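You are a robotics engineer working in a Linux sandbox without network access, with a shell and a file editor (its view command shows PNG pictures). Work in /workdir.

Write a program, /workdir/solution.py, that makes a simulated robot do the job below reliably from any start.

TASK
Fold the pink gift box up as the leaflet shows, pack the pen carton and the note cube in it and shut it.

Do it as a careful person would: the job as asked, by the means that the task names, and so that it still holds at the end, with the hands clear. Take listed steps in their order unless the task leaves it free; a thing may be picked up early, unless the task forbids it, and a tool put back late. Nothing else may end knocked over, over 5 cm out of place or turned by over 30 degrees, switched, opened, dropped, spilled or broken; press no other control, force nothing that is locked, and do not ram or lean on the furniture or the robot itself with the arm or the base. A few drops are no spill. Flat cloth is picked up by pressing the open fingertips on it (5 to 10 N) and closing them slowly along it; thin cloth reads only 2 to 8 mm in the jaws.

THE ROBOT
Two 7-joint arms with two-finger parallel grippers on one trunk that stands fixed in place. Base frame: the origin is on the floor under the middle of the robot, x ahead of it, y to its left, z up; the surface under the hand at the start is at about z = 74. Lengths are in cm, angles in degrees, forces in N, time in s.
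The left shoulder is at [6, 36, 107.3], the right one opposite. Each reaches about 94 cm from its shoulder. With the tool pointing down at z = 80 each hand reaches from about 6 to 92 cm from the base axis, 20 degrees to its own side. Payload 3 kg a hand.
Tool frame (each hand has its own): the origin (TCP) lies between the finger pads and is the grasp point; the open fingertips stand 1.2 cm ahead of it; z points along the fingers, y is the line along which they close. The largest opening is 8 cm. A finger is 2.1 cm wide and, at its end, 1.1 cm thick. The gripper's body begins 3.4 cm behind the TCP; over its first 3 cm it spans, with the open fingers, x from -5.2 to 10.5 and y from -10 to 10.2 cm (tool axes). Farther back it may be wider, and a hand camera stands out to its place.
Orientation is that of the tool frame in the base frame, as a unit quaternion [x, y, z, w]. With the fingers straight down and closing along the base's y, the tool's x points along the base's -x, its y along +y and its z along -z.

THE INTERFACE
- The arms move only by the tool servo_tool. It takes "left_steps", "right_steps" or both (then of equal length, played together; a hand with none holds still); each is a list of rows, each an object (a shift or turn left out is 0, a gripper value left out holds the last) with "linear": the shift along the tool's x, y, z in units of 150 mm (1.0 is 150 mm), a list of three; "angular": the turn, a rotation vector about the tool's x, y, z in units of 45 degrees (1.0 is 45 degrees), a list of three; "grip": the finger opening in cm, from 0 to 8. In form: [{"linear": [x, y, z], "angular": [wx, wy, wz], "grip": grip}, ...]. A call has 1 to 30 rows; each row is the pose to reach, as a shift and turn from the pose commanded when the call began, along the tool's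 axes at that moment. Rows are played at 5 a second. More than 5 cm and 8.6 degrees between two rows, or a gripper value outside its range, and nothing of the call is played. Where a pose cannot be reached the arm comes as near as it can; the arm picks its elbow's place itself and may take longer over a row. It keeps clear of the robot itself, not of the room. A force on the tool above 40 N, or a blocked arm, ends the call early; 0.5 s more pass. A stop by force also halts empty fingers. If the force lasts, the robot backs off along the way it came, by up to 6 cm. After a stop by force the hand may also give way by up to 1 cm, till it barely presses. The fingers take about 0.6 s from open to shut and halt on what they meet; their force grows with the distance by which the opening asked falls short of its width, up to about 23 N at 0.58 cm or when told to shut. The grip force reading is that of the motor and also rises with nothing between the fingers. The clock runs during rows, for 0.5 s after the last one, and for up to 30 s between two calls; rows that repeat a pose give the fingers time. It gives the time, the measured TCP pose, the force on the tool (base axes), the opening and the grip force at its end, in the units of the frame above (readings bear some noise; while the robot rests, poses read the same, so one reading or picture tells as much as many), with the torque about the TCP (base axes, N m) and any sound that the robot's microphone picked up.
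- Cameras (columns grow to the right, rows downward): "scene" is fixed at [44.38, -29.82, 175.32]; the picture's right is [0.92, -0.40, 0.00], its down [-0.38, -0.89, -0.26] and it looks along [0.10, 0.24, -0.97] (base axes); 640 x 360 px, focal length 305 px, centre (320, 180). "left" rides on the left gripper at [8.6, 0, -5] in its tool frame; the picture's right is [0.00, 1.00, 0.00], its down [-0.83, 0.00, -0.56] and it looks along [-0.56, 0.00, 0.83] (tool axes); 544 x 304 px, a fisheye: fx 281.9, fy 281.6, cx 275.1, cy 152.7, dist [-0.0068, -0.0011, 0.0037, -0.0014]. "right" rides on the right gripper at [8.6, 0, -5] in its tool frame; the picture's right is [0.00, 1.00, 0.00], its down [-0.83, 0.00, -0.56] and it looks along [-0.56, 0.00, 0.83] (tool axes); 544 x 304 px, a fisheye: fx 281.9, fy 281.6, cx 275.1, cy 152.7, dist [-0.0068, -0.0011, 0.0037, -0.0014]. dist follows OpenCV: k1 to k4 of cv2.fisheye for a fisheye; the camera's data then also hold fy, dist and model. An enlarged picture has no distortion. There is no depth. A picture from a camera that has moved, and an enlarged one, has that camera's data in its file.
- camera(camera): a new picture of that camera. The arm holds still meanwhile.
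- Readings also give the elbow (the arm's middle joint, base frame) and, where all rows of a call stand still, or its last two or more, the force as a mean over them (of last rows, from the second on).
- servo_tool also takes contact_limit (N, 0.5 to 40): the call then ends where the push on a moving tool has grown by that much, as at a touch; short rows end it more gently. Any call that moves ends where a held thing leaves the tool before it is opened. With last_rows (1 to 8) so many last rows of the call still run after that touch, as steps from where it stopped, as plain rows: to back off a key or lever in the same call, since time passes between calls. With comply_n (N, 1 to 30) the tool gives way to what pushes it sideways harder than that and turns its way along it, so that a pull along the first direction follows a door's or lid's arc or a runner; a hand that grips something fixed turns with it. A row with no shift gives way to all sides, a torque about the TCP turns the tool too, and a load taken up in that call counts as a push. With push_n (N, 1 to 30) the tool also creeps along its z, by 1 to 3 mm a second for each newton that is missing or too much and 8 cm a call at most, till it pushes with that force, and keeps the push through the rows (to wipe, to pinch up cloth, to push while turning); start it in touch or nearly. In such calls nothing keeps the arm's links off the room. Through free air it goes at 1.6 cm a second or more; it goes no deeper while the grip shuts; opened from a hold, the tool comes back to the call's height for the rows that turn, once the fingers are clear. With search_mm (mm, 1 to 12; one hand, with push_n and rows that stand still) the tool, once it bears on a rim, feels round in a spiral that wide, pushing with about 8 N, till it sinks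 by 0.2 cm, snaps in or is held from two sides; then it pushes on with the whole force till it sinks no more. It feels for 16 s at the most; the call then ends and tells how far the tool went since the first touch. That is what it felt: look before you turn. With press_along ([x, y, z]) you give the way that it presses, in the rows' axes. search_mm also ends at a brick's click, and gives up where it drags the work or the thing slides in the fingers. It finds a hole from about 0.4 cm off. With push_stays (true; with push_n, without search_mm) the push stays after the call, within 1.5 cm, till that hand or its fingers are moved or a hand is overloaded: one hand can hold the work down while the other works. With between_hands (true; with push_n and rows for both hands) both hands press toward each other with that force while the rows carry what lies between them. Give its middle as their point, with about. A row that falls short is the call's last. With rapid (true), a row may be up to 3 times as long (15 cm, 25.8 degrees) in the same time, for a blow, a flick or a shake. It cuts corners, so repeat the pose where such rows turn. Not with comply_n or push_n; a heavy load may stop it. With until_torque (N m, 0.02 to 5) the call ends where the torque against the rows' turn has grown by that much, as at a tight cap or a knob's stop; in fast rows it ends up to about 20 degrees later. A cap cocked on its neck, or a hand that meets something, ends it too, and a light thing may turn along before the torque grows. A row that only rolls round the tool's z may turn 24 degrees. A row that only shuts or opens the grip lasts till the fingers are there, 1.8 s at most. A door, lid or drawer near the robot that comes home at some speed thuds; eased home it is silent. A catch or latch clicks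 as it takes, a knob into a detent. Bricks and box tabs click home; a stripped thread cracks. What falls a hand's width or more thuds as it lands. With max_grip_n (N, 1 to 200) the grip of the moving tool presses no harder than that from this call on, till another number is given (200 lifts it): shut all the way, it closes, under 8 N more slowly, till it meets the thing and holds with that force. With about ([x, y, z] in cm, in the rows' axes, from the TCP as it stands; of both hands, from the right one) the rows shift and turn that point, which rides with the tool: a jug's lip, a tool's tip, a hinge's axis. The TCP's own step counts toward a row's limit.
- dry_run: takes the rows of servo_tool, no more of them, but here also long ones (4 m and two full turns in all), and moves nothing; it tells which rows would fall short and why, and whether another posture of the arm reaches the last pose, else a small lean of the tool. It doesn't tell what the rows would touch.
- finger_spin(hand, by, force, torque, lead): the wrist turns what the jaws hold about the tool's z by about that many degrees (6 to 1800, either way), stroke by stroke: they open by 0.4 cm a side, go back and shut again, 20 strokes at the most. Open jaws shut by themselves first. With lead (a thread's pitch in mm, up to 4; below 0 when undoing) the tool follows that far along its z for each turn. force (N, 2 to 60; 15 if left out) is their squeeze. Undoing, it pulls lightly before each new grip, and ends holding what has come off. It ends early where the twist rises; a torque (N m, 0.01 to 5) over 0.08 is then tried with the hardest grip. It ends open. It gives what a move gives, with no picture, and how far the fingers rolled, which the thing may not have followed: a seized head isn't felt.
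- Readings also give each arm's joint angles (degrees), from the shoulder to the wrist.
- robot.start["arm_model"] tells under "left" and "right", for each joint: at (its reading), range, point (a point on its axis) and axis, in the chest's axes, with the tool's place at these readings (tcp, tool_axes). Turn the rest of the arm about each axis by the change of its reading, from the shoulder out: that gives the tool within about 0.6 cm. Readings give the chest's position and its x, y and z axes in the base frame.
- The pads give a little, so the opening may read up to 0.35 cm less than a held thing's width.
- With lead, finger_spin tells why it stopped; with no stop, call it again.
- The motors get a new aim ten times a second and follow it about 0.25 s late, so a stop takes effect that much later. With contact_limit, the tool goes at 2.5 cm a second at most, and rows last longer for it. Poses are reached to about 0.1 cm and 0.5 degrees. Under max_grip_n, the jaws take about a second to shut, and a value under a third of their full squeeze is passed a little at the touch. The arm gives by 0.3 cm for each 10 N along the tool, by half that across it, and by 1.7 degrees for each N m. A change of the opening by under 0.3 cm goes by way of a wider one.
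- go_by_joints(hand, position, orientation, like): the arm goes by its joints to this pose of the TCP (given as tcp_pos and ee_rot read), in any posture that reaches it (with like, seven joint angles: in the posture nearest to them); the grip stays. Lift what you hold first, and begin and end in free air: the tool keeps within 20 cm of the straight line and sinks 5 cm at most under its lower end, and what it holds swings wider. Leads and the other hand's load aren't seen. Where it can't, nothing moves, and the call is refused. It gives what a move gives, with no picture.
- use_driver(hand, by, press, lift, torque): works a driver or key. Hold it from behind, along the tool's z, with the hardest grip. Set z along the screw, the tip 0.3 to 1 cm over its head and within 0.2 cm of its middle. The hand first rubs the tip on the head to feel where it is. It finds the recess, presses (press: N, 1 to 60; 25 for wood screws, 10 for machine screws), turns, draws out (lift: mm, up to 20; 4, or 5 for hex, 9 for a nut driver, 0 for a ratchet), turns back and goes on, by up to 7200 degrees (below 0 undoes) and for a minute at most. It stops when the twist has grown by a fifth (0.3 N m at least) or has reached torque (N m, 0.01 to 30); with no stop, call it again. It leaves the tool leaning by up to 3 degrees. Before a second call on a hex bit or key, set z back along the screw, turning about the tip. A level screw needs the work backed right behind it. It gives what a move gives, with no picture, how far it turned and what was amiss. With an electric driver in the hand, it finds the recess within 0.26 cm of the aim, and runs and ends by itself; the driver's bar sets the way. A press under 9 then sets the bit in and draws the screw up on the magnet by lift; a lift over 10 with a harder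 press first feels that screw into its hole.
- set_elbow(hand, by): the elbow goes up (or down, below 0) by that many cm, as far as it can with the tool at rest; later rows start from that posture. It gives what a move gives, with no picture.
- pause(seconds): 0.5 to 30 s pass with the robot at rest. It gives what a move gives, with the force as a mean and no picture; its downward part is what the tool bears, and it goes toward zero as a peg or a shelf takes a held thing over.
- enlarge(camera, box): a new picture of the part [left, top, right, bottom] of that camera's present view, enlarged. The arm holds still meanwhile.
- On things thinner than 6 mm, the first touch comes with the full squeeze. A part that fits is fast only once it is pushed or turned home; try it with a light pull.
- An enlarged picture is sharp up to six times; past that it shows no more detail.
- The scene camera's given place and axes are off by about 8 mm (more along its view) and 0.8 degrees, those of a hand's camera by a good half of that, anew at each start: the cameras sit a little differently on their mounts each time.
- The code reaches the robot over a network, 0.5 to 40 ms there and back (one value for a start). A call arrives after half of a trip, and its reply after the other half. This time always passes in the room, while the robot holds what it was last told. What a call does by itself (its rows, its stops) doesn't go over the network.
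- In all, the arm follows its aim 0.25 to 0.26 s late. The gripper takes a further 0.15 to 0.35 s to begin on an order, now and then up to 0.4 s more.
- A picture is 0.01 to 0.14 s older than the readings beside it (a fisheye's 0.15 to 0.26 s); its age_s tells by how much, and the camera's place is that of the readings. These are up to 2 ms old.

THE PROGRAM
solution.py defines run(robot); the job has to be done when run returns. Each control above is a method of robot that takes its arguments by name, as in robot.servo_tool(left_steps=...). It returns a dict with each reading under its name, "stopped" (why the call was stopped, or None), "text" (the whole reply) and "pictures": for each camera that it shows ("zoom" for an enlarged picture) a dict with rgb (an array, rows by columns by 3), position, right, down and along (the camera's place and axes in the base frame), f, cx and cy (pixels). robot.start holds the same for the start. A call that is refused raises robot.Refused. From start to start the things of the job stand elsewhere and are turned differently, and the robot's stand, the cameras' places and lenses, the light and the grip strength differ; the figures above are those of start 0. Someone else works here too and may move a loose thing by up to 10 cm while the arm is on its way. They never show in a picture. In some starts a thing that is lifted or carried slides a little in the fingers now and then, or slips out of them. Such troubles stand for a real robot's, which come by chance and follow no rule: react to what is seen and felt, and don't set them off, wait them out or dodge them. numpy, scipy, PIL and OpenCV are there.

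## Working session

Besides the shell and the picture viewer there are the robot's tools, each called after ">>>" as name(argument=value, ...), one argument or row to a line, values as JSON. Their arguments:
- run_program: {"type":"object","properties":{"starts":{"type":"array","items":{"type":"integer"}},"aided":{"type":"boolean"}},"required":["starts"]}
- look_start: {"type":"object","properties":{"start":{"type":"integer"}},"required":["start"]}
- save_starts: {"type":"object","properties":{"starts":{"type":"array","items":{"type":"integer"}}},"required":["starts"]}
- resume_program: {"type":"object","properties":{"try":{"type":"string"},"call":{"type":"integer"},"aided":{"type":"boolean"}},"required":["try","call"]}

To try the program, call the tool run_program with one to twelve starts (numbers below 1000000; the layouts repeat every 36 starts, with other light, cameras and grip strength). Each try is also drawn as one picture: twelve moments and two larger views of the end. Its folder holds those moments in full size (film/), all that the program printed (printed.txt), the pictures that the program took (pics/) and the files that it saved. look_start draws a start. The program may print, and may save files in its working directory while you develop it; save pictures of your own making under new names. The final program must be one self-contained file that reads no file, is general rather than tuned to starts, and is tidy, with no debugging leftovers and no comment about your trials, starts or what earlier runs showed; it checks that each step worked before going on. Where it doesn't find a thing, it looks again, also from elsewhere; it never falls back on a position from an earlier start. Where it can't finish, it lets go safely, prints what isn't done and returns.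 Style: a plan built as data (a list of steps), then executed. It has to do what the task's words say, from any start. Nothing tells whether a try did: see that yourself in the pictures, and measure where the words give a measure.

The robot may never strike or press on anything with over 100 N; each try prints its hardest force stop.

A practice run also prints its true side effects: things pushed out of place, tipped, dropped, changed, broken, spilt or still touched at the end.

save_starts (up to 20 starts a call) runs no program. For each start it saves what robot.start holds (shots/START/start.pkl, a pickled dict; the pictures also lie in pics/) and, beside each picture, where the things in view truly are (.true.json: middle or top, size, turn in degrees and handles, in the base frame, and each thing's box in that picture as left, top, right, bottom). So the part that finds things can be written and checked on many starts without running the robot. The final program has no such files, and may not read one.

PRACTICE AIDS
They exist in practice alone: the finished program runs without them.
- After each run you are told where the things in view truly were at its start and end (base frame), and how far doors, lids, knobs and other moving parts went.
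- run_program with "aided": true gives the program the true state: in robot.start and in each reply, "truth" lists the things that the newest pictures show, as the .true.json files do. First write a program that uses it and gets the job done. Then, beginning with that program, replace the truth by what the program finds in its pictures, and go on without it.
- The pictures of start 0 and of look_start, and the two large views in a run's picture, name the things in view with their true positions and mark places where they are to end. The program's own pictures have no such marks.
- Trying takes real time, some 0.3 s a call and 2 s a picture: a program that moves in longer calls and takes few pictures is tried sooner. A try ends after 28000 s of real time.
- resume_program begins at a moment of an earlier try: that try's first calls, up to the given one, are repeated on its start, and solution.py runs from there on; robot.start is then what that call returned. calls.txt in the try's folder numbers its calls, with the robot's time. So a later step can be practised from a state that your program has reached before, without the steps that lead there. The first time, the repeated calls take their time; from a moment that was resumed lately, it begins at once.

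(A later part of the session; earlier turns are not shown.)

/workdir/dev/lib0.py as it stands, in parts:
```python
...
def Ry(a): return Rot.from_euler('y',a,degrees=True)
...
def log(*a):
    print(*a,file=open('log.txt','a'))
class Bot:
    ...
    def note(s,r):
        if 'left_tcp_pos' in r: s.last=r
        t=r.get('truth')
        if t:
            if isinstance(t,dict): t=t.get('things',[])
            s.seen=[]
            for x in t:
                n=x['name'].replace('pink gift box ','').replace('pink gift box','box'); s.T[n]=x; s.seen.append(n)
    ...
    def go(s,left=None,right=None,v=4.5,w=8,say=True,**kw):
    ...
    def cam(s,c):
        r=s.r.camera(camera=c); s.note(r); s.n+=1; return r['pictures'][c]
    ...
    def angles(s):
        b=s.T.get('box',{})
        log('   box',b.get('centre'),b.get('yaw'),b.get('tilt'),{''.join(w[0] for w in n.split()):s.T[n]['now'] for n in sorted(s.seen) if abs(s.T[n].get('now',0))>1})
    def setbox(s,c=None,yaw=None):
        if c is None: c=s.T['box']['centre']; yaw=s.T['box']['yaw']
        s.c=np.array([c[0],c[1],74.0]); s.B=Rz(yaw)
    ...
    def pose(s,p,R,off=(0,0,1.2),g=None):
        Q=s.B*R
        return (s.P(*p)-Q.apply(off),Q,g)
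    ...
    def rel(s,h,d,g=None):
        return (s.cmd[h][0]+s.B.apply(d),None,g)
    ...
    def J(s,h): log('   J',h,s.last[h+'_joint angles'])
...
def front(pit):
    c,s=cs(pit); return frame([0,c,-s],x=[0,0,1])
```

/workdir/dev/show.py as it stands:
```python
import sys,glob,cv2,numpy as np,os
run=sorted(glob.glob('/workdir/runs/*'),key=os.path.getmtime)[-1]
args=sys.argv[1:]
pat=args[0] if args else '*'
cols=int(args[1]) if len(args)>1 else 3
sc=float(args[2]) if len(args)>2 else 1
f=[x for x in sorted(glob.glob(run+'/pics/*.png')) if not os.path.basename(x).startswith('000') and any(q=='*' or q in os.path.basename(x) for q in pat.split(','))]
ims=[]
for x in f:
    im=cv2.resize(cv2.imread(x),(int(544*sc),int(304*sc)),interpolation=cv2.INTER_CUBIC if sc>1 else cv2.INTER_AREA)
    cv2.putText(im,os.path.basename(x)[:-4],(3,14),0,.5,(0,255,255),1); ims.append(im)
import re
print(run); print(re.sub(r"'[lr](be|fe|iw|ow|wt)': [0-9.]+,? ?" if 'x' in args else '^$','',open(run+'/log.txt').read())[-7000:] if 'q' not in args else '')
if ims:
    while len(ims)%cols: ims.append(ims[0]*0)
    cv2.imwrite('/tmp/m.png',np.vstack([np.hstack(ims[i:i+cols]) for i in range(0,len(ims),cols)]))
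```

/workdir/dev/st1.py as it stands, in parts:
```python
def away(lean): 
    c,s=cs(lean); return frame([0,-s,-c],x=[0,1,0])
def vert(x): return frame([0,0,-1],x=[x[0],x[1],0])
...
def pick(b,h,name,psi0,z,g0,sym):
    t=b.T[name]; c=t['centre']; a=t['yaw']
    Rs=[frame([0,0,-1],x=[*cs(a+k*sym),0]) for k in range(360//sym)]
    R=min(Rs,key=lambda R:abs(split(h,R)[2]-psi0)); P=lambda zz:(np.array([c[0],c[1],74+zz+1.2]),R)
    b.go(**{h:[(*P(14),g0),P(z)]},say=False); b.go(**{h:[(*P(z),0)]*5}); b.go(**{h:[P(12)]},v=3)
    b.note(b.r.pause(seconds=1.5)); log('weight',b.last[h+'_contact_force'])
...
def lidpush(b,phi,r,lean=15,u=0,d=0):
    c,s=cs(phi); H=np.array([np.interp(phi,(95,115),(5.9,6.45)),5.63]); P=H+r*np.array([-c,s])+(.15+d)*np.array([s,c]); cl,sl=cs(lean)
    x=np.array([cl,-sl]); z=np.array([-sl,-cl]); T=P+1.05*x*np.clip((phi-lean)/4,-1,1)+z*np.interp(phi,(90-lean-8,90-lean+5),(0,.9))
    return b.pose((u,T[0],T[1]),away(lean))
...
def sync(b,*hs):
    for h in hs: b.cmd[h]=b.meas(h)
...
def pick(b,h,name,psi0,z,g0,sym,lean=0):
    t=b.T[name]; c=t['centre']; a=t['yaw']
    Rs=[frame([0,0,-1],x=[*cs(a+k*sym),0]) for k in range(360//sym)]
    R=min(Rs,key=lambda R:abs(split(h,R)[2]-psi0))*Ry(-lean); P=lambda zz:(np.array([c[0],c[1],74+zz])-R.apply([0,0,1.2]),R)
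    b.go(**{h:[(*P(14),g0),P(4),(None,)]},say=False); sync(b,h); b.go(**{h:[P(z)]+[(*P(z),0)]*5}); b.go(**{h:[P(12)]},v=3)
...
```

```bash
cd /workdir; cat dev/geo.py; cat dev/ik.py; cat dev/util.py; cat solution.py | tail -20; ls runs | tail; cat runs/051*/log.txt | tail -70
```

```text
import numpy as np,cv2,sys
sys.path.insert(0,'/workdir/dev')
exec(open('/workdir/dev/lib0.py').read()); exec(open('/workdir/dev/st1.py').read())
def hinge(p,ax,a):
    T=np.eye(4); R=Rot.from_rotvec(np.array(ax,float)*np.radians(a)).as_matrix(); T[:3,:3]=R; T[:3,3]=np.array(p)-R@np.array(p); return T
def panels(A):
    g=lambda k:A.get(k,0); I=np.eye(4); I[2,3]=.15; out={}
    rc=lambda u,a,b:[(-u,a),(u,a),(u,b),(-u,b)]
    F=I@hinge((0,-5.9,0),(-1,0,0),g('fw')); B=I@hinge((0,5.9,0),(1,0,0),g('bw')); L=B@hinge((0,11.4,0),(1,0,0),g('l')); T=L@hinge((0,22.85,0),(1,0,0),g('tf'))
    out['floor']=(I,rc(9.83,-5.9,5.9)); out['fw']=(F,rc(9.49,-11.4,-5.9)); out['bw']=(B,rc(9.49,5.9,11.4)); out['l']=(L,rc(8.7,11.4,22.85))
    out['tf']=(T,[(-8.2,22.85),(8.2,22.85),(8.2,26.5),(7,27.75),(-7,27.75),(-8.2,26.5)])
    for n,s in (('l',-1),('r',1)):
        ax=(0,-s,0); m=lambda P,t=1:[(s*u,t*v) for u,v in P]
        ear=[(9.49,6.15),(14.9,6.15),(14.8,9.7),(12.4,11.1),(9.49,11.2)]
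        out[n+'fe']=(F@hinge((s*9.49,0,0),ax,g(n+'fe')),m(ear,-1)); out[n+'be']=(B@hinge((s*9.49,0,0),ax,g(n+'be')),m(ear))
        out[n+'lw']=(L@hinge((s*8.7,0,0),ax,g(n+'lw')),m([(8.7,11.7),(10.3,12.5),(11.7,14),(13.1,16.5),(13.2,20.6),(8.7,22.3)]))
        O=I@hinge((s*9.83,0,0),ax,g(n+'ow')); W=O@hinge((s*15.33,0,0),ax,g(n+'wt')); N=W@hinge((s*16,0,0),ax,g(n+'iw'))
        out[n+'ow']=(O,m([(9.83,-5.9),(15.33,-5.9),(15.33,5.9),(9.83,5.9)])); out[n+'wt']=(W,m([(15.33,-5.9),(16,-5.6),(16,5.6),(15.33,5.9)]))
        out[n+'iw']=(N,m([(16,-5.6),(21.5,-5.3),(21.5,5.3),(16,5.6)]))
    return out
def blk(x,y,z,st=.6):
    ax=[np.linspace(a,b,max(2,int(np.ceil(abs(b-a)/st))+1)) for a,b in (x,y,z)]
    G=np.stack(np.meshgrid(*ax,indexing='ij'),-1); k=np.zeros(G.shape[:3],bool); k[[0,-1]]=1; k[:,[0,-1]]=1; k[:,:,[0,-1]]=1
    return G[k]
def hand(g):
    H={}
    tip=blk((-1.05,1.05),(g/2,g/2+1.1),(-.6,1.2),.3); arm=blk((-1.05,1.05),(0,1.2),(-3.4,-.6),.3); arm[:,1]+=g/2+np.clip((-.6-arm[:,2])*.95,0,1.4)
    H['tip']=np.vstack([tip,tip*[1,-1,1]]); H['finger']=np.vstack([arm,arm*[1,-1,1]])
    H['body']=blk((-1.9,1.9),(-10.1,10.1),(-10.5,-3.4)); H['black']=blk((-5.2,-2.7),(-1.7,1.7),(-8,-4.4))
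    H['cam']=np.vstack([Ry(-34).apply(blk((-1.5,1.5),(-1.5,1.5),(-1.5,1.5)))+[9.3,0,-6.5],np.linspace((3,0,-9.3),(8.4,0,-7.2),10)])
    a,z=np.meshgrid(np.linspace(0,6.28,36),np.linspace(-28,-11,18)); H['wrist']=np.vstack([np.stack([4.4*np.cos(a),4.4*np.sin(a),z],-1).reshape(-1,3),Rz(-135).apply(blk((3,9),(-2,2),(-14.5,-11)))])
    return H
def pdist(P,T,poly):
    Q=(P-T[:3,3])@T[:3,:3]; V=np.array(poly,float); E=np.roll(V,-1,0)-V
    d=Q[:,None,:2]-V; t=np.clip((d*E).sum(-1)/(E*E).sum(-1),0,1); e=np.linalg.norm(d-t[...,None]*E,axis=-1).min(1)
    c=E[:,0]*d[...,1]-E[:,1]*d[...,0]; e[(c>=0).all(1)|(c<=0).all(1)]=0
    return np.hypot(e,Q[:,2])-.15
def place(p,R,g,off=(0,0,1.2)):
    return {k:R.apply(P-np.array(off))+np.array(p) for k,P in hand(g).items()}
def clear(p,R,g,A,off=(0,0,1.2),lim=1.0,other=None):
    H=place(p,R,g,off); out=[]
    for k,P in H.items():
        if P[:,2].min()<lim and k not in('tip',): out.append(f'{k}/table {P[:,2].min():.1f}')
        for n,(T,poly) in panels(A).items():
            d=pdist(P,T,poly).min()
            if d<(lim if k not in ('tip','finger') else .25): out.append(f'{k}/{n} {d:.1f}')
    if other:
        from scipy.spatial import cKDTree
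        out.append('hands %.1f'%cKDTree(np.vstack(list(other.values()))).query(np.vstack(list(H.values())))[0].min())
    return ', '.join(out)
def draw(A,hands,name='/tmp/m.png',s=12):
    ims=[]
    for ax in ((0,1),(0,2),(1,2)):
        im=np.full((480,600,3),255,np.uint8); o=np.array([300,300 if ax[1]==1 else 420])
        px=lambda P:(P[:,ax]*[s,-s]+o).astype(np.int32)
        for H,c in zip(hands,((200,100,0),(0,150,0),(0,0,0))):
            for P in H.values():
                for q in px(P): cv2.circle(im,tuple(map(int,q)),0,c,-1)
        for T,poly in panels(A).values():
            P=np.c_[np.array(poly),np.zeros(len(poly))]@T[:3,:3].T+T[:3,3]; cv2.polylines(im,[px(P)],True,(120,0,220),1)
        ims.append(im)
    cv2.imwrite(name,np.hstack(ims))
import numpy as np,pickle
from scipy.spatial.transform import Rotation as Rot
from scipy.optimize import least_squares
S=pickle.load(open('/workdir/shots/0/start.pkl','rb'))
M=S['arm_model']; CH=np.array([0,0,107.3])
def rod(a,t):
    K=np.array([[0,-a[2],a[1]],[a[2],0,-a[0]],[-a[1],a[0],0]]); return np.eye(3)+np.sin(t)*K+(1-np.cos(t))*K@K
def fk(h,q):
    m=M[h]; R=np.eye(3); t=np.zeros(3); pts=[]; ax=[]
    for i in range(7):
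        a=np.array(m['axis'][i]); a=a/np.linalg.norm(a); p=np.array(m['point'][i])
        pts.append(R@p+t+CH); ax.append(R@a)
        r=rod(a,np.radians(q[i]-m['at'][i])); t=R@(p-r@p)+t; R=R@r
    return R@np.array(m['tcp'])+t+CH,R@np.array(m['tool_axes']).T,np.array(pts),np.array(ax)
def step(h,q,p,R,n=30,null=.3):
    rg=np.array(M[h]['range'],float); mid=rg.mean(1); half=(rg[:,1]-rg[:,0])/2; q=np.array(q,float)
    for k in range(n):
        P,Q,pts,ax=fk(h,q)
        e=np.r_[(p-P)/30,Rot.from_matrix(R@Q.T).as_rotvec()]
        J=np.vstack([np.cross(ax,P-pts).T/30,ax.T]); Jp=J.T@np.linalg.inv(J@J.T+1e-3*np.eye(6))
        x=(q-mid)/half; g=-x**7*null
        dq=Jp@e+(np.eye(7)-np.linalg.pinv(J)@J)@g
        q=np.clip(q+np.degrees(np.clip(dq,-.2,.2)),rg[:,0]+2,rg[:,1]-2)
    P,Q,pts,ax=fk(h,q)
    return q,np.linalg.norm(P-p),np.degrees(Rot.from_matrix(R@Q.T).magnitude()),pts
def follow(h,poses,q=None):
    q=M[h]['at'] if q is None else q; out=[]
    for p,R in poses:
        P,Q,_,_=fk(h,q); rv=Rot.from_matrix(Q.T@R.as_matrix()).as_rotvec()
        for k in range(1,9): q,e,a,pts=step(h,q,P+(p-P)*k/8,Q@Rot.from_rotvec(rv*k/8).as_matrix(),4 if k<8 else 15)
        out.append((q,e,a,pts))
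    return out
import cv2,numpy as np,pickle,json
def project(p,P):
    d=np.asarray(P,float)-np.asarray(p['position'])
    x=d@np.asarray(p['right']);y=d@np.asarray(p['down']);z=d@np.asarray(p['along'])
    if p.get('model')=='fisheye':
        r=np.hypot(x,y)+1e-9; th=np.arctan2(r,z);k=p['dist']
        td=th*(1+k[0]*th**2+k[1]*th**4+k[2]*th**6+k[3]*th**8)
        return np.stack([p['cx']+p['f']*td*x/r,p['cy']+p['fy']*td*y/r],-1),th<1.3
    zz=np.maximum(z,1e-3)
    return np.stack([p['cx']+p['f']*x/zz,p['cy']+p['f']*y/zz],-1),z>0
def rect(p,P):
    uv,ok=project(p,P)
    uv[~ok]=-100
    return cv2.remap(p['rgb'],(uv[...,0]-.5).astype('f4'),(uv[...,1]-.5).astype('f4'),cv2.INTER_CUBIC)
def truth(i):
    d={}
    for c in ['scene','left','right']:
        for t in json.load(open(f'/workdir/shots/{i}/pics/000_{c}.true.json'))['things']:
            d[t['name']]=t
    return d
def start(i): return pickle.load(open(f'/workdir/shots/{i}/start.pkl','rb'))
def loadpic(path):
    p=json.load(open(path.replace('.png','.json')))
    p['rgb']=cv2.imread(path)[:,:,::-1].copy()
    return p
    b.cam(F)
    b.go(**{F:[b.rel(F,(0,-3,0)),(None,)]},v=1); b.cam(F); b.angles()
    for a in range(6):
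        b.go(**{B:[b.rel(B,(0,0,-.5)),(None,)]},v=.3); b.angles()
        if b.last[B+'_contact_force'][2]>18: break
    b.note(b.r.pause(seconds=3)); b.angles()
    b.go(**{B:[b.rel(B,(0,0,8))]},v=1); b.cam(F); b.angles()
    b.note(b.r.pause(seconds=10)); b.cam('scene'); b.angles()
def run(robot):
    b=Bot(robot); b.setbox([43.4,9.8,0],-91); sg=-1; W,A=hands(sg); S=side(sg,35)
    b.go(left=[b.pose((sg*6.9,5,13),S,g=5)]*3+[b.pose((sg*16,5,16),S),b.pose((-28,6,24),side(-1,70)),b.pose((-30,4,26),D)],v=2); b.jump('left',b.pose((-32,4,26),D),HOME['left'])
    p=b.B.inv().apply(b.cmd['right'][0]-b.c); R=b.B.inv()*b.cmd['right'][1]; log(p)
    b.setbox([50,2,0],-90); b.go(right=[b.pose(p+[0,0,.1],R,off=(0,0,0)),b.pose(p+[0,0,-.3],R,off=(0,0,0))],v=1.5); b.cam('scene'); b.angles(); b.setbox()
    flap2(b)
    b.go(left=[b.pose((-28,4,24),vert((-1,0)))])
    b.go(right=[b.rel('right',(0,0,0),g=4)]*4+[b.rel('right',(.5,-.3,7)),b.pose((6,-13,16),vert((1,0))),b.pose((30,-8,20),D)],v=3); b.jump('right',b.pose((32,0,22),D),HOME['right']); b.cam('scene'); b.angles(); b.setbox()
    pack(b); b.setbox()
    b.go(right=[b.pose((0,-16,14),R0:=D),b.pose((2,-18,14),vert((1,0))),b.pose((0,-16,12),front(35))],v=3,say=False)
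    b.go(left=[b.pose((-22,12,28),vert((-1,.5)),g=0)],say=False)
    close2(b)
042_start8
043_start8
044_start8
045_start8
046_start8
047_start8
048_start8
049_start8
050_start8
051_start8
#1 l tip=[-29.89   3.81  26.  ] e=0.22 F=[-0.9 -0.4 -0.9] g=5.04
#2 jump left [-5.9, -16.9, -1.9, 146.2, -0.7, 50.9, -8.1] 
[ 0.99 -6.01  3.8 ]
#3 r tip=[ 0.57 -6.2   2.62] e=0.40 F=[-0.  -4.3 21.5] g=0.29
   box [49.8, 2.1, 74.2] -90.0 0 {'bw': 87.1, 'fw': 88.1, 'lbe': 89.5, 'lfe': 89.5, 'liw': 98.2, 'low': 89.5, 'lwt': 81.0, 'rbe': 89.5, 'rfe': 89.5, 'riw': 101.2, 'row': 89.6, 'rwt': 77.9}
#5 l tip=[-2.38  6.77 24.03] e=0.15 F=[-0.7 -0.1 -0.1] g=5.04
#6 l tip=[-2.49  6.62 18.43] e=0.09 F=[-0.4  0.8  0.1] g=5.04
   J left [18.3, 16.2, 12.8, 120.0, 3.5, 40.5, -62.1]
#7 l tip=[-2.44  6.64 18.51] e=0.09 F=[-0.1 -0.3  0. ] g=0.26
   box [49.8, 2.1, 74.2] -90.0 0 {'bw': 87.0, 'fw': 88.1, 'lfe': 89.5, 'liw': 98.2, 'llw': 97.1, 'lwt': 81.0, 'rfe': 89.5, 'riw': 101.2, 'row': 89.6, 'rwt': 77.9, 'tf': 2.4}
#9 l tip=[-2.45 12.58 16.77] e=0.31 F=[ 3.1 -1.8  4.9] g=0.26
   box [49.8, 2.1, 74.1] -90.0 0 {'bw': 83.4, 'fw': 88.1, 'lfe': 89.5, 'liw': 98.2, 'llw': 97.1, 'lwt': 81.0, 'l': -25.1, 'rfe': 89.5, 'riw': 101.2, 'row': 89.6, 'rwt': 77.9, 'tf': 32.8}
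#10 l tip=[-2.47 15.85 13.38] e=0.30 F=[ 2.9 -1.1  2.8] g=0.26
   box [49.8, 2.1, 74.1] -90.0 0 {'bw': 83.3, 'fw': 88.1, 'lfe': 89.5, 'liw': 98.2, 'llw': 97.1, 'lwt': 81.0, 'l': -49.6, 'rfe': 89.5, 'riw': 101.2, 'row': 89.6, 'rwt': 77.9, 'tf': 65.6}
#11 l tip=[-2.57 17.16 10.03] e=0.33 F=[0.  2.  3.2] g=0.26 the left forearm leant on something, up to 8 N
   box [49.8, 2.1, 74.1] -90.0 0 {'bw': 83.3, 'fw': 88.0, 'lfe': 89.5, 'liw': 98.2, 'llw': 97.1, 'lwt': 81.0, 'l': -67.8, 'rfe': 89.5, 'riw': 101.2, 'row': 89.6, 'rwt': 77.9, 'tf': 93.2}
   J left [19.5, 34.4, 6.8, 111.3, -20.2, 15.2, -48.1]
#12 l tip=[-2.64 10.75 23.62] e=0.16 F=[-0.8  0.5  0. ] g=4.04
   box [49.9, 2.2, 74.2] -90.0 0 {'bw': 84.0, 'fw': 87.9, 'lfe': 89.5, 'liw': 98.2, 'low': 89.5, 'lwt': 81.0, 'rbe': 89.5, 'rfe': 89.5, 'riw': 101.2, 'row': 89.6, 'rwt': 77.9, 'tf': 49.4}
#14 l tip=[-27.91   3.99  23.93] e=0.11 F=[0.4 0.6 0.3] g=4.04
#15 r tip=[29.98 -8.19 19.63] e=0.41 F=[-0.  -0.7 -0.4] g=3.97
#16 jump right [-0.2, -9.6, 8.2, 145.7, 2.0, 44.0, 6.2] 
   box [49.9, 2.1, 74.1] -90.0 0 {'lbe': 89.5, 'lfe': 89.5, 'liw': 98.2, 'llw': 97.1, 'low': 89.5, 'lwt': 81.0, 'rbe': 89.5, 'riw': 101.2, 'rlw': 96.8, 'row': 89.6, 'rwt': 77.9, 'tf': 49.4}
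#19 l tip=[-25.57  16.55   0.85] e=0.08 F=[ 0.   0.7 -0.7] g=4.06
#20 l tip=[-25.69  16.59  11.89] e=0.14 F=[-1.1 -0.4 -0.8] g=4.06
#21 l tip=[-0.1  -2.21  7.91] e=0.13 F=[ 0.6 -0.3 -0.5] g=4.06
   J left [17.8, 23.1, 20.0, 129.6, -15.6, 29.3, -40.2]
#22 l tip=[ 0.1  -2.13  3.96] e=0.28 F=[-1.7  0.5  6.5] g=4.06
   box [49.9, 2.1, 74.2] -90.0 0 {'bw': 84.0, 'fw': 87.9, 'lbe': 89.5, 'lfe': 89.5, 'liw': 98.2, 'low': 89.5, 'lwt': 81.0, 'rbe': 89.5, 'rfe': 89.5, 'riw': 101.2, 'row': 89.6, 'rwt': 77.9}
{'name': 'pen carton', 'centre': [47.8, 2.1, 77.9], 'size': [15.0, 4.2, 1.7], 'yaw': -90.0, 'tilt': 1, 'foot_top_z': [77.0, 78.9]}
#24 l tip=[ 0.03 -6.01 13.89] e=0.11 F=[-0.4  0.5 -1. ] g=4.77
   box [49.8, 2.1, 74.1] -90.0 0 {'fw': 87.9, 'lfe': 89.5, 'liw': 98.2, 'llw': 97.1, 'low': 89.5, 'lwt': 81.0, 'l': -30.4, 'rfe': 89.5, 'riw': 101.2, 'rlw': 96.8, 'row': 89.6, 'rwt': 77.9}
{'name': 'pen carton', 'centre': [47.8, 2.0, 75.1], 'size': [15.0, 4.2, 1.7], 'yaw': -90.0, 'tilt': 0, 'foot_top_z': [74.3, 76.0]}
#28 r tip=[32.62 -9.76  1.43] e=0.10 F=[-0.6 -0.8 -0.5] g=5.02
#29 r tip=[32.53 -9.94 11.93] e=0.30 F=[-0.7  0.9  0.2] g=5.02
#30 r tip=[0.15 2.51 6.06] e=0.25 F=[ 0.   0.3 -0.6] g=5.02
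#31 r tip=[-0.25  3.01  2.03] e=0.27 F=[0.  0.1 0.9] g=5.02
   box [49.9, 2.2, 74.1] -90.0 0 {'bw': 84.0, 'fw': 87.9, 'lbe': 89.5, 'lfe': 89.5, 'liw': 98.1, 'low': 89.5, 'lwt': 81.0, 'l': -32.9, 'rbe': 89.5, 'riw': 101.1, 'row': 89.6, 'rwt': 78.0}
#32 r tip=[-0.22 -5.87 12.02] e=0.26 F=[ 0.6 -0.4 -0.3] g=6.52
   box [49.9, 2.2, 74.1] -90.0 0 {'bw': 84.0, 'fw': 87.9, 'lbe': 89.5, 'lfe': 89.5, 'liw': 98.1, 'low': 89.5, 'lwt': 81.0, 'l': -32.9, 'rfe': 89.5, 'riw': 101.1, 'row': 89.6, 'rwt': 78.0}
{'name': 'note cube', 'centre': [52.8, 2.3, 75.5], 'size': [5.1, 5.1, 2.4], 'yaw': 90.0, 'tilt': 0, 'foot_top_z': [74.3, 76.7]}
#36 r tip=[-0.24 -7.92  6.45] e=0.26 F=[-0.5 -0.7 -1. ] g=3.99
#37 r tip=[ 0.02 -6.13  5.67] e=0.08 F=[-0.6 -1.   1. ] g=3.99
   J right [14.6, 33.4, 40.0, 135.3, -117.6, 62.3, -30.5]
#38 l tip=[-0.09 16.23 11.62] e=0.10 F=[0.3 0.9 1.9] g=0.01
   J left [12.7, 49.1, 20.8, 75.8, -8.9, 71.0, -147.5]
   box [50.0, 2.2, 74.1] -90.0 0 {'fw': 88.7, 'lfe': 89.5, 'liw': 98.1, 'llw': 86.7, 'lwt': 81.0, 'l': -38.6, 'rfe': 89.5, 'riw': 101.1, 'rlw': 96.8, 'row': 89.6, 'rwt': 78.0, 'tf': 64.7}
#40 l tip=[ 0.09  6.78 15.87] e=0.12 F=[0.8 1.3 0. ] g=0.01
   box [49.9, 2.2, 74.2] -90.0 0 {'fw': 88.7, 'lfe': 89.5, 'liw': 98.1, 'llw': 86.7, 'lwt': 81.0, 'l': 4.8, 'rfe': 89.5, 'riw': 101.1, 'rlw': 96.8, 'row': 89.6, 'rwt': 78.0, 'tf': 49.4}
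#41 l tip=[ 0.06  3.17 12.37] e=0.14 F=[-0.1  1.3  0.9] g=0.01
   box [49.9, 2.2, 74.2] -90.0 0 {'bw': 91.4, 'fw': 88.7, 'lfe': 89.5, 'liw': 98.1, 'llw': 86.7, 'lwt': 81.1, 'l': 26.9, 'rfe': 89.5, 'riw': 101.1, 'rlw': 96.8, 'rwt': 78.0, 'tf': 49.3}
#42 l tip=[0.23 2.9  9.8 ] e=0.24 F=[0.5 2.  2. ] g=0.01
   box [49.9, 2.2, 74.1] -90.0 0 {'bw': 91.4, 'fw': 88.8, 'lfe': 89.5, 'liw': 98.1, 'llw': 86.7, 'lwt': 81.1, 'l': 41.0, 'rfe': 89.5, 'riw': 101.1, 'rlw': 96.8, 'rwt': 78.0, 'tf': 48.9}
#43 r tip=[  0.08 -13.03  10.22] e=0.12 F=[ 0.6 -0.  -0.3] g=4.01
#44 l tip=[0.15 1.85 8.62] e=0.16 F=[0.  0.5 2.3] g=0.01
   box [49.3, 2.3, 74.1] -90.0 0 {'bw': 91.4, 'fw': 88.7, 'lbe': 89.5, 'liw': 98.1, 'llw': 87.7, 'lwt': 81.1, 'l': 53.4, 'rbe': 89.5, 'riw': 101.1, 'rlw': 96.8, 'rwt': 78.0, 'tf': 48.9}
#46 r tip=[ 0.08 -8.54 10.06] e=0.10 F=[-1.  -1.5  0.2] g=4.01
   box [49.3, 2.3, 74.1] -90.0 0 {'bw': 91.4, 'fw': 88.7, 'lbe': 89.5, 'liw': 98.1, 'llw': 87.7, 'lwt': 81.1, 'l': 51.7, 'rbe': 89.5, 'riw': 101.1, 'rlw': 96.8, 'rwt': 78.0, 'tf': 46.4}
#47 r tip=[ 0.05 -6.93  9.19] e=0.44 F=[ 0.7 -6.3 -1. ] g=4.01
   box [49.2, 2.3, 74.1] -90.0 0 {'bw': 91.4, 'fw': 88.7, 'lbe': 89.5, 'liw': 98.1, 'llw': 87.7, 'lwt': 81.1, 'l': 46.1, 'rbe': 89.5, 'riw': 101.1, 'rlw': 96.8, 'rwt': 78.0, 'tf': 71.1}
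#48 r tip=[ 0.05 -5.79  8.67] e=0.45 F=[-0.3 -9.3 -4.6] g=4.01
   box [49.2, 2.3, 74.1] -90.0 0 {'bw': 91.4, 'fw': 88.7, 'lfe': 89.5, 'llw': 87.7, 'lwt': 81.1, 'l': 43.1, 'rbe': 89.5, 'rfe': 89.5, 'riw': 101.1, 'rlw': 96.8, 'rwt': 78.0, 'tf': 88.3}
#49 l tip=[0.14 2.02 8.86] e=1.17 F=[-1.9  8.5 21.4] g=0.01 r tip=[ 0.03 -5.97  7.13] e=0.46 F=[ 0.4 -7.8 -5.9] g=4.01
   box [49.2, 2.3, 74.1] -90.0 0 {'bw': 91.4, 'fw': 88.7, 'lfe': 89.5, 'llw': 87.7, 'lwt': 81.1, 'l': 49.4, 'rbe': 89.5, 'rfe': 89.5, 'riw': 101.1, 'rlw': 96.8, 'rwt': 78.0, 'tf': 92.8}
#50 l tip=[0.06 1.79 8.85] e=0.00 F=[0.4 1.9 2.3] g=1.28 r tip=[-0.   -6.35  6.43] e=0.00 F=[-0.3 -2.4  0.2] g=4.02 stopped in row 3 (left hand): the force on the tool passed its limit at 40 N (the readings are from after the 
```

```bash
cd /workdir; ls runs/051_start8 runs/051_start8/pics; sed -n 140,215p runs/051_start8/calls.txt | cut -c1-160
```

```text
runs/051_start8:
calls.txt
film
film.png
log.txt
pics
printed.txt
solution.py

runs/051_start8/pics:
180_scene.json
180_scene.png
184_scene.json
184_scene.png
190_left.json
190_left.png
195_scene.json
195_scene.png
201_scene.json
201_scene.png
203_left.json
203_left.png
212_right.json
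212_right.png
218_scene.json
218_scene.png
224_right.json
224_right.png
140 345.1 s servo_tool
141 346.6 s pause
142 352.8 s servo_tool
143 357.6 s go_by_joints
144 359.7 s servo_tool
145 359.8 s camera
146 363.7 s servo_tool
147 364.8 s servo_tool
148 367.5 s servo_tool
149 367.6 s camera
150 369.1 s servo_tool
151 370.5 s servo_tool
152 372.1 s servo_tool
153 373.7 s pause
154 377.4 s servo_tool
155 377.4 s camera
156 380.0 s servo_tool
157 386.2 s servo_tool
158 388.2 s go_by_joints
159 388.3 s camera
160 391.6 s servo_tool
161 394.2 s servo_tool
162 395.5 s servo_tool
163 400.0 s servo_tool
164 402.2 s servo_tool
165 402.2 s camera
166 406.4 s servo_tool
167 406.4 s camera
168 408.4 s servo_tool
169 411.1 s servo_tool
170 413.7 s servo_tool
171 415.7 s servo_tool
172 419.6 s servo_tool
173 421.6 s servo_tool
174 424.6 s servo_tool
175 424.7 s camera
176 431.2 s servo_tool
177 432.8 s servo_tool
178 434.7 s servo_tool
179 435.5 s servo_tool
180 438.4 s servo_tool
181 438.5 s camera
182 442.0 s servo_tool
183 444.4 s servo_tool
184 445.9 s servo_tool
185 447.6 s servo_tool
186 449.2 s servo_tool
187 449.2 s camera
188 451.6 s servo_tool
189 453.1 s servo_tool
190 454.5 s servo_tool
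191 455.6 s servo_tool
192 456.8 s servo_tool
```

```bash
cd /workdir; cat >> dev/st1.py <<'E'
def close3(b,F='right',B='left'):
    S=front(35); f=lambda v,z,g=None: b.pose((0,v,z),S,g=g)
    b.go(**{F:[f(-12,8,4),f(-8,6.4),(None,)]},v=2); sync(b,F); b.go(**{F:[f(-6.2,5.7)]}); b.cam(F); b.angles()
    A=away(15)
    b.go(**{B:[b.pose((0,20,24),A,g=0),b.pose((0,17,14),A),(None,)]}); sync(b,B); b.J(B); b.cam('scene'); b.angles()
    for seg in (((128,11.45),(120,11.45),(110,11.45),(100,11.45),(90,11.45)),((80,11.45),(72,11),(66,9.5),(60,8)),((55,7),(50,6.3),(46,6),(40,6),(35,6))):
        b.go(**{B:[lidpush(b,*x) for x in seg]+[(None,)]},v=1); b.angles()
    b.go(**{F:[f(-7.5,6.1),f(-11.5,6.5),f(-11.5,13)]},v=2); b.cam(F); b.angles()
    for seg in (((-8.6,12.6),(-7.6,11.2)),((-6.6,10.2),),((-5.8,9.6),),((-5.2,9.3),)):
        b.go(**{F:[f(*x) for x in seg]+[(None,)]},v=.6); b.angles()
    for seg in (((30,-5.3,8.6),(25,-5.5,7.7)),((20,-5.7,6.9),(15,-5.85,6.2))):
        b.go(**{F:[f(*x[1:]) for x in seg]+[(None,)],B:[lidpush(b,x[0],6) for x in seg]},v=2); b.angles()
    b.cam(F)
    b.go(**{F:[b.rel(F,(0,-3,0)),(None,)]},v=1); b.cam(F); b.angles()
    for a in range(6):
        b.go(**{B:[b.rel(B,(0,0,-.5)),(None,)]},v=.3); b.angles()
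        if b.last[B+'_contact_force'][2]>18: break
    b.note(b.r.pause(seconds=3)); b.angles()
    b.go(**{B:[b.rel(B,(0,0,8))]},v=1); b.cam(F); b.angles()
    b.note(b.r.pause(seconds=10)); b.cam('scene'); b.angles()
E
cat dev/st1.py - <<'E' | dev/mk.sh
def run(robot):
    b=Bot(robot); b.setbox([49.8,2.1,0],-90); b.cam('scene'); b.angles()
    h='right'; pick(b,h,'note cube',0,1.4,7.6,90,12); R=D*Ry(-12)
    b.go(right=[b.pose((22,-4,14),R),b.pose((0,-2,10),R)],v=3); b.cam('scene'); b.angles()
    b.go(right=[b.pose((0,2.7,6),R),(None,)],v=3); sync(b,h); b.go(right=[b.pose((0,2.9,2),R),(None,)],v=.7); b.cam('scene'); b.angles()
    b.go(right=[(None,None,6.5)]*4+[b.pose((0,1.8,7),R),b.pose((0,-6,12),R)],v=3); b.cam('scene'); b.angles(); log(b.T['note cube'])
    b.go(right=[b.pose((0,-16,14),R0:=D),b.pose((2,-18,14),vert((1,0))),b.pose((0,-16,12),front(35))],v=3,say=False); b.cam('scene'); b.angles()
    b.go(left=[b.pose((-22,12,28),vert((-1,.5)),g=0)],say=False)
    close3(b)
E
```

```text
(no output)
```

>>> resume_program(
  try="051_start8",
  call=168,
  aided=true,
)

```text
start 8: the program ran to its end; ended at 480 s after 43 calls; force stops 0; side effects: none; picture: runs/052_start8/film.png
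truly, at the start (base frame, cm): pink gift box middle [44.5, 6.1, 74.1], turned -93.0 degrees; pen carton middle [66.5, 27.7, 74.8], turned -132.0 degrees; pink gift box inside top [44.9, 6.1, 74.3], turned -93.0 degrees; note cube middle [40.2, -30.6, 75.2], turned 105.0 degrees; pink gift box right back ear middle [52.4, -6.4, 74.1], turned to 0.0 degrees (shut 90.0, open 0.0); pink gift box right inner wall middle [43.6, -12.6, 74.1], turned to 0.0 degrees (shut 90.0, open 0.0); pink gift box right lid wing middle [61.3, -5.5, 74.1], turned to 0.0 degrees (shut 90.0, open 0.0); pink gift box right wall top middle [43.7, -9.6, 74.1], turned to 0.0 degrees (shut 90.0, open 0.0); pink gift box right outer wall middle [43.9, -6.5, 74.1], turned to -0.0 degrees (shut 90.0, open 0.0); pink gift box left inner wall middle [45.5, 24.8, 74.1], turned to 0.0 degrees (shut 90.0, open 0.0); pink gift box left back ear middle [53.6, 17.8, 74.1], turned to 0.0 degrees (shut 90.0, open 0.0); pink gift box left wall top middle [45.3, 21.8, 74.1], turned to 0.0 degrees (shut 90.0, open 0.0); pink gift box back wall middle [53.2, 5.7, 74.1], turned to -0.0 degrees (shut 90.0, open 0.0); pink gift box left lid wing middle [62.3, 15.9, 74.1], turned to 0.0 degrees (shut 90.0, open 0.0); pink gift box left outer wall middle [45.2, 18.7, 74.1], turned to -0.0 degrees (shut 90.0, open 0.0); pink gift box lid middle [61.7, 5.3, 74.1], turned to -0.0 degrees (shut 90.0, open 0.0)
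truly, at the end (base frame, cm): pink gift box middle [49.1, 2.1, 74.1], turned -90.0 degrees; pen carton middle [47.1, 2.1, 75.1], turned -90.0 degrees; pink gift box inside top [49.5, 2.1, 74.3], turned -90.0 degrees; pink gift box front wall middle [42.9, 2.1, 76.9], turned to 83.7 degrees (shut 90.0, open 0.0); pink gift box tuck flap middle [43.5, 2.1, 76.8], turned to 86.6 degrees (shut 90.0, open 0.0); pink gift box lid middle [49.3, 2.1, 79.4], turned to 92.5 degrees (shut 90.0, open 0.0); pink gift box right front ear middle [45.5, -7.4, 77.0], turned to 89.5 degrees (shut 90.0, open 0.0); pink gift box left front ear middle [45.5, 11.6, 77.0], turned to 89.5 degrees (shut 90.0, open 0.0); pink gift box back wall middle [55.0, 2.1, 76.9], turned to 89.8 degrees (shut 90.0, open 0.0); pink gift box right wall top middle [49.1, -7.4, 79.7], turned to 78.0 degrees (shut 90.0, open 0.0); pink gift box left wall top middle [49.1, 11.6, 79.7], turned to 81.1 degrees (shut 90.0, open 0.0); pink gift box right lid wing middle [49.2, -6.3, 77.4], turned to 96.8 degrees (shut 90.0, open 0.0); pink gift box left lid wing middle [49.2, 10.8, 77.4], turned to 90.0 degrees (shut 90.0, open 0.0); pink gift box right inner wall middle [49.1, -7.0, 77.1], turned to 101.1 degrees (shut 90.0, open 0.0); pink gift box left inner wall middle [49.1, 11.3, 77.1], turned to 98.1 degrees (shut 90.0, open 0.0); pink gift box right outer wall middle [49.1, -7.7, 76.9], turned to 89.6 degrees (shut 90.0, open 0.0)
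truly, parts that move: pink gift box right back ear turns from 90 (shut) to 0 (open) degrees: 0 at the start, -4.4 to 129.7 on the way, 89.5 at the end; pink gift box right inner wall turns from 90 (shut) to 0 (open) degrees: 0 at the start, 0 to 109.5 on the way, 101.1 at the end; pink gift box right lid wing turns from 90 (shut) to 0 (open) degrees: 0 at the start, 0 to 172 on the way, 96.8 at the end; pink gift box right wall top turns from 90 (shut) to 0 (open) degrees: 0 at the start, -0.4 to 89.4 on the way, 78 at the end; pink gift box right outer wall turns from 90 (shut) to 0 (open) degrees: -0 at the start, -0 to 90.4 on the way, 89.6 at the end; pink gift box left inner wall turns from 90 (shut) to 0 (open) degrees: 0 at the start, 0 to 107.8 on the way, 98.1 at the end; pink gift box left back ear turns from 90 (shut) to 0 (open) degrees: 0 at the start, -2.6 to 105.9 on the way, 89.5 at the end; pink gift box left wall top turns from 90 (shut) to 0 (open) degrees: 0 at the start, 0 to 97.5 on the way, 81.1 at the end
```

```bash
cd /workdir; python3 dev/show.py 'right,scene' 3 0.9 x | sed "s/'lfe.*'lwt'//" | cut -c1-220
```

```text
/workdir/runs/052_start8
   box [49.8, 2.1, 74.1] -90.0 0 {'llw': 97.1, 'rlw': 96.8, }
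#3 r tip=[32.68 -9.69  1.44] e=0.10 F=[ 0.6  0.4 -0.3] g=5.01
#4 r tip=[32.51 -9.89 11.97] e=0.35 F=[-0.4 -0.1 -1.1] g=5.01
#5 r tip=[-0.15 -2.32  9.95] e=0.36 F=[ 1.1 -0.1  0.7] g=5.01
   box [49.8, 2.1, 74.1] -90.0 0 {'bw': 83.9, 'fw': 88.1, 'llw': 97.1, 'l': -30.8, }
#7 r tip=[-0.03  2.46  6.06] e=0.25 F=[0.4 0.6 0. ] g=5.01
#8 r tip=[-0.06  2.99  2.08] e=0.13 F=[-0.4 -0.6 -0.2] g=5.01
   box [49.8, 2.1, 74.1] -90.0 0 {'bw': 83.9, 'fw': 88.1, 'l': -32.6, }
#10 r tip=[-0.1  -5.9  11.77] e=0.27 F=[ 0.1  1.  -0.1] g=6.5
   box [49.8, 2.1, 74.1] -90.0 0 {'bw': 83.9, 'fw': 88.1, 'l': -32.6, }
{'name': 'note cube', 'centre': [52.9, 2.2, 75.5], 'size': [5.1, 5.1, 2.4], 'yaw': 90.0, 'tilt': 0, 'foot_top_z': [74.3, 76.7]}
   box [49.8, 2.1, 74.1] -90.0 0 {'bw': 83.9, 'fw': 88.1, }
#15 r tip=[-0.14 -7.84  6.29] e=0.23 F=[ 0.4 -0.5  0.1] g=4.01
#16 r tip=[ 0.06 -6.26  5.8 ] e=0.13 F=[-0.3 -1.   0.6] g=4.01
   box [49.8, 2.1, 74.1] -90.0 0 {'bw': 83.9, 'fw': 88.1, }
#18 l tip=[-0.35 17.17 13.73] e=0.48 F=[ 0.8  0.2 -0.1] g=0.0
   J left [12.4, 49.0, 21.2, 72.7, -8.7, 74.3, -147.7]
   box [49.8, 2.1, 74.1] -90.0 0 {'fw': 88.1, 'llw': 90.0, 'l': -32.6, 'tf': 49.4}
#20 l tip=[ 0.07  6.88 16.16] e=0.24 F=[0.6 0.5 0.1] g=0.0
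   box [49.7, 2.1, 74.2] -90.0 0 {'fw': 88.1, 'llw': 90.0, 'l': 4.6, 'rlw': 96.8, 'tf': 49.5}
#21 l tip=[ 0.07  3.07 12.52] e=0.18 F=[0.6 2.  0.2] g=0.0
   box [49.6, 2.1, 74.1] -90.0 0 {'bw': 91.0, 'fw': 88.1, 'llw': 90.0, 'l': 26.7, 'rlw': 96.8, 'tf': 49.4}
#22 l tip=[-0.01  2.16  9.19] e=0.28 F=[ 1.4 -0.5  3.6] g=0.0
   box [49.6, 2.1, 74.1] -90.0 0 {'bw': 91.4, 'fw': 88.2, 'llw': 90.0, 'l': 49.5, 'rlw': 96.8, 'tf': 49.1}
#23 r tip=[  0.11 -11.6   13.08] e=0.17 F=[-0.8  0.5 -0.4] g=4.0
   box [49.4, 2.2, 74.2] -90.0 0 {'bw': 91.4, 'fw': 88.2, 'llw': 90.0, 'l': 48.5, 'rlw': 96.8, 'tf': 49.1}
#25 r tip=[-0.01 -7.81 11.27] e=0.22 F=[ 0.4 -3.6  0.8] g=4.0
   box [49.3, 2.2, 74.1] -90.0 0 {'bw': 91.4, 'fw': 88.2, 'llw': 90.0, 'l': 46.4, 'rlw': 96.8, 'tf': 67.1}
#26 r tip=[ 0.07 -6.89 10.23] e=0.30 F=[ 0.7 -2.4 -0.3] g=4.04
   box [49.3, 2.2, 74.1] -90.0 0 {'bw': 91.4, 'fw': 88.2, 'llw': 90.0, 'l': 45.9, 'rlw': 96.8, 'tf': 85.0}
#27 r tip=[ 0.04 -6.04  9.62] e=0.24 F=[-0.5 -4.3  0. ] g=4.04
   box [49.3, 2.2, 74.1] -90.0 0 {'bw': 91.4, 'fw': 88.2, 'llw': 90.0, 'l': 46.2, 'rlw': 96.8, 'tf': 96.9}
#28 r tip=[ 0.02 -5.43  9.37] e=0.25 F=[ 1.7 -4.3  0.1] g=4.04
   box [49.3, 2.2, 74.1] -90.0 0 {'bw': 91.4, 'fw': 88.2, 'llw': 90.0, 'l': 45.8, 'rlw': 96.8, 'tf': 107.3}
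#29 l tip=[0.02 1.73 8.56] e=0.56 F=[-1.3  2.2  8.1] g=0.0 r tip=[-0.   -5.82  7.74] e=0.32 F=[ 0.5 -3.8 -1.1] g=4.01
   box [49.3, 2.2, 74.1] -90.0 0 {'bw': 91.4, 'fw': 88.2, 'llw': 90.0, 'l': 55.1, 'rlw': 96.8, 'tf': 110.4}
#30 l tip=[0.01 0.45 7.6 ] e=0.40 F=[-1.2  6.3  2.8] g=0.0 r tip=[-0.02 -6.19  6.46] e=0.44 F=[-0.9 -5.8  7. ] g=3.97
   box [49.1, 2.2, 74.1] -90.0 0 {'bw': 91.4, 'fw': 88.3, 'llw': 90.0, 'l': 68.6, 'rlw': 96.8, 'tf': 116.3}
#32 r tip=[-0.03 -8.95  6.3 ] e=0.15 F=[0.2 0.2 0.2] g=3.97
   box [49.0, 2.1, 74.1] -90.0 0 {'bw': 91.4, 'fw': 84.2, 'llw': 90.0, 'l': 70.1, 'rlw': 96.8, 'tf': 97.4}
#34 l tip=[0.05 0.15 7.15] e=0.33 F=[-1.  -0.6  4.7] g=0.0
   box [49.0, 2.1, 74.1] -90.0 0 {'bw': 91.4, 'fw': 83.7, 'llw': 90.0, 'l': 73.2, 'rlw': 96.8, 'tf': 96.8}
#35 l tip=[0.04 0.05 6.74] e=0.43 F=[-1.7 -1.8  5.9] g=0.0
   box [49.0, 2.1, 74.1] -90.0 0 {'bw': 91.4, 'fw': 83.7, 'llw': 90.0, 'l': 78.9, 'rlw': 96.8, 'tf': 95.5}
#36 l tip=[0.06 0.08 6.13] e=0.32 F=[-0.5 -1.2  4.5] g=0.0
   box [49.0, 2.1, 74.1] -90.0 0 {'bw': 91.4, 'fw': 83.7, 'llw': 90.0, 'l': 87.4, 'rlw': 96.8, 'tf': 91.2}
#37 l tip=[0.08 0.1  5.87] e=0.55 F=[-2.6 -4.5 10.2] g=0.0
   box [49.1, 2.1, 74.1] -90.0 0 {'bw': 91.2, 'fw': 83.7, 'llw': 90.0, 'l': 91.1, 'rlw': 96.8, 'tf': 88.2}
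#38 l tip=[0.07 0.21 5.82] e=1.00 F=[-3.2 -5.2 23. ] g=0.0
   box [49.1, 2.1, 74.1] -90.0 0 {'bw': 90.1, 'fw': 83.7, 'llw': 90.0, 'l': 92.3, 'rlw': 96.8, 'tf': 86.9}
   box [49.1, 2.1, 74.1] -90.0 0 {'bw': 89.7, 'fw': 83.7, 'llw': 90.0, 'l': 92.6, 'rlw': 96.8, 'tf': 86.6}
#39 l tip=[-0.03  0.12 12.97] e=0.15 F=[ 0.3 -0.1  0.4] g=0.0
   box [49.1, 2.1, 74.1] -90.0 0 {'bw': 89.8, 'fw': 83.7, 'llw': 90.0, 'l': 92.5, 'rlw': 96.8, 'tf': 86.6}
   box [49.1, 2.1, 74.1] -90.0 0 {'bw': 89.8, 'fw': 83.7, 'llw': 90.0, 'l': 92.5, 'rlw': 96.8, 'tf': 86.6}
```

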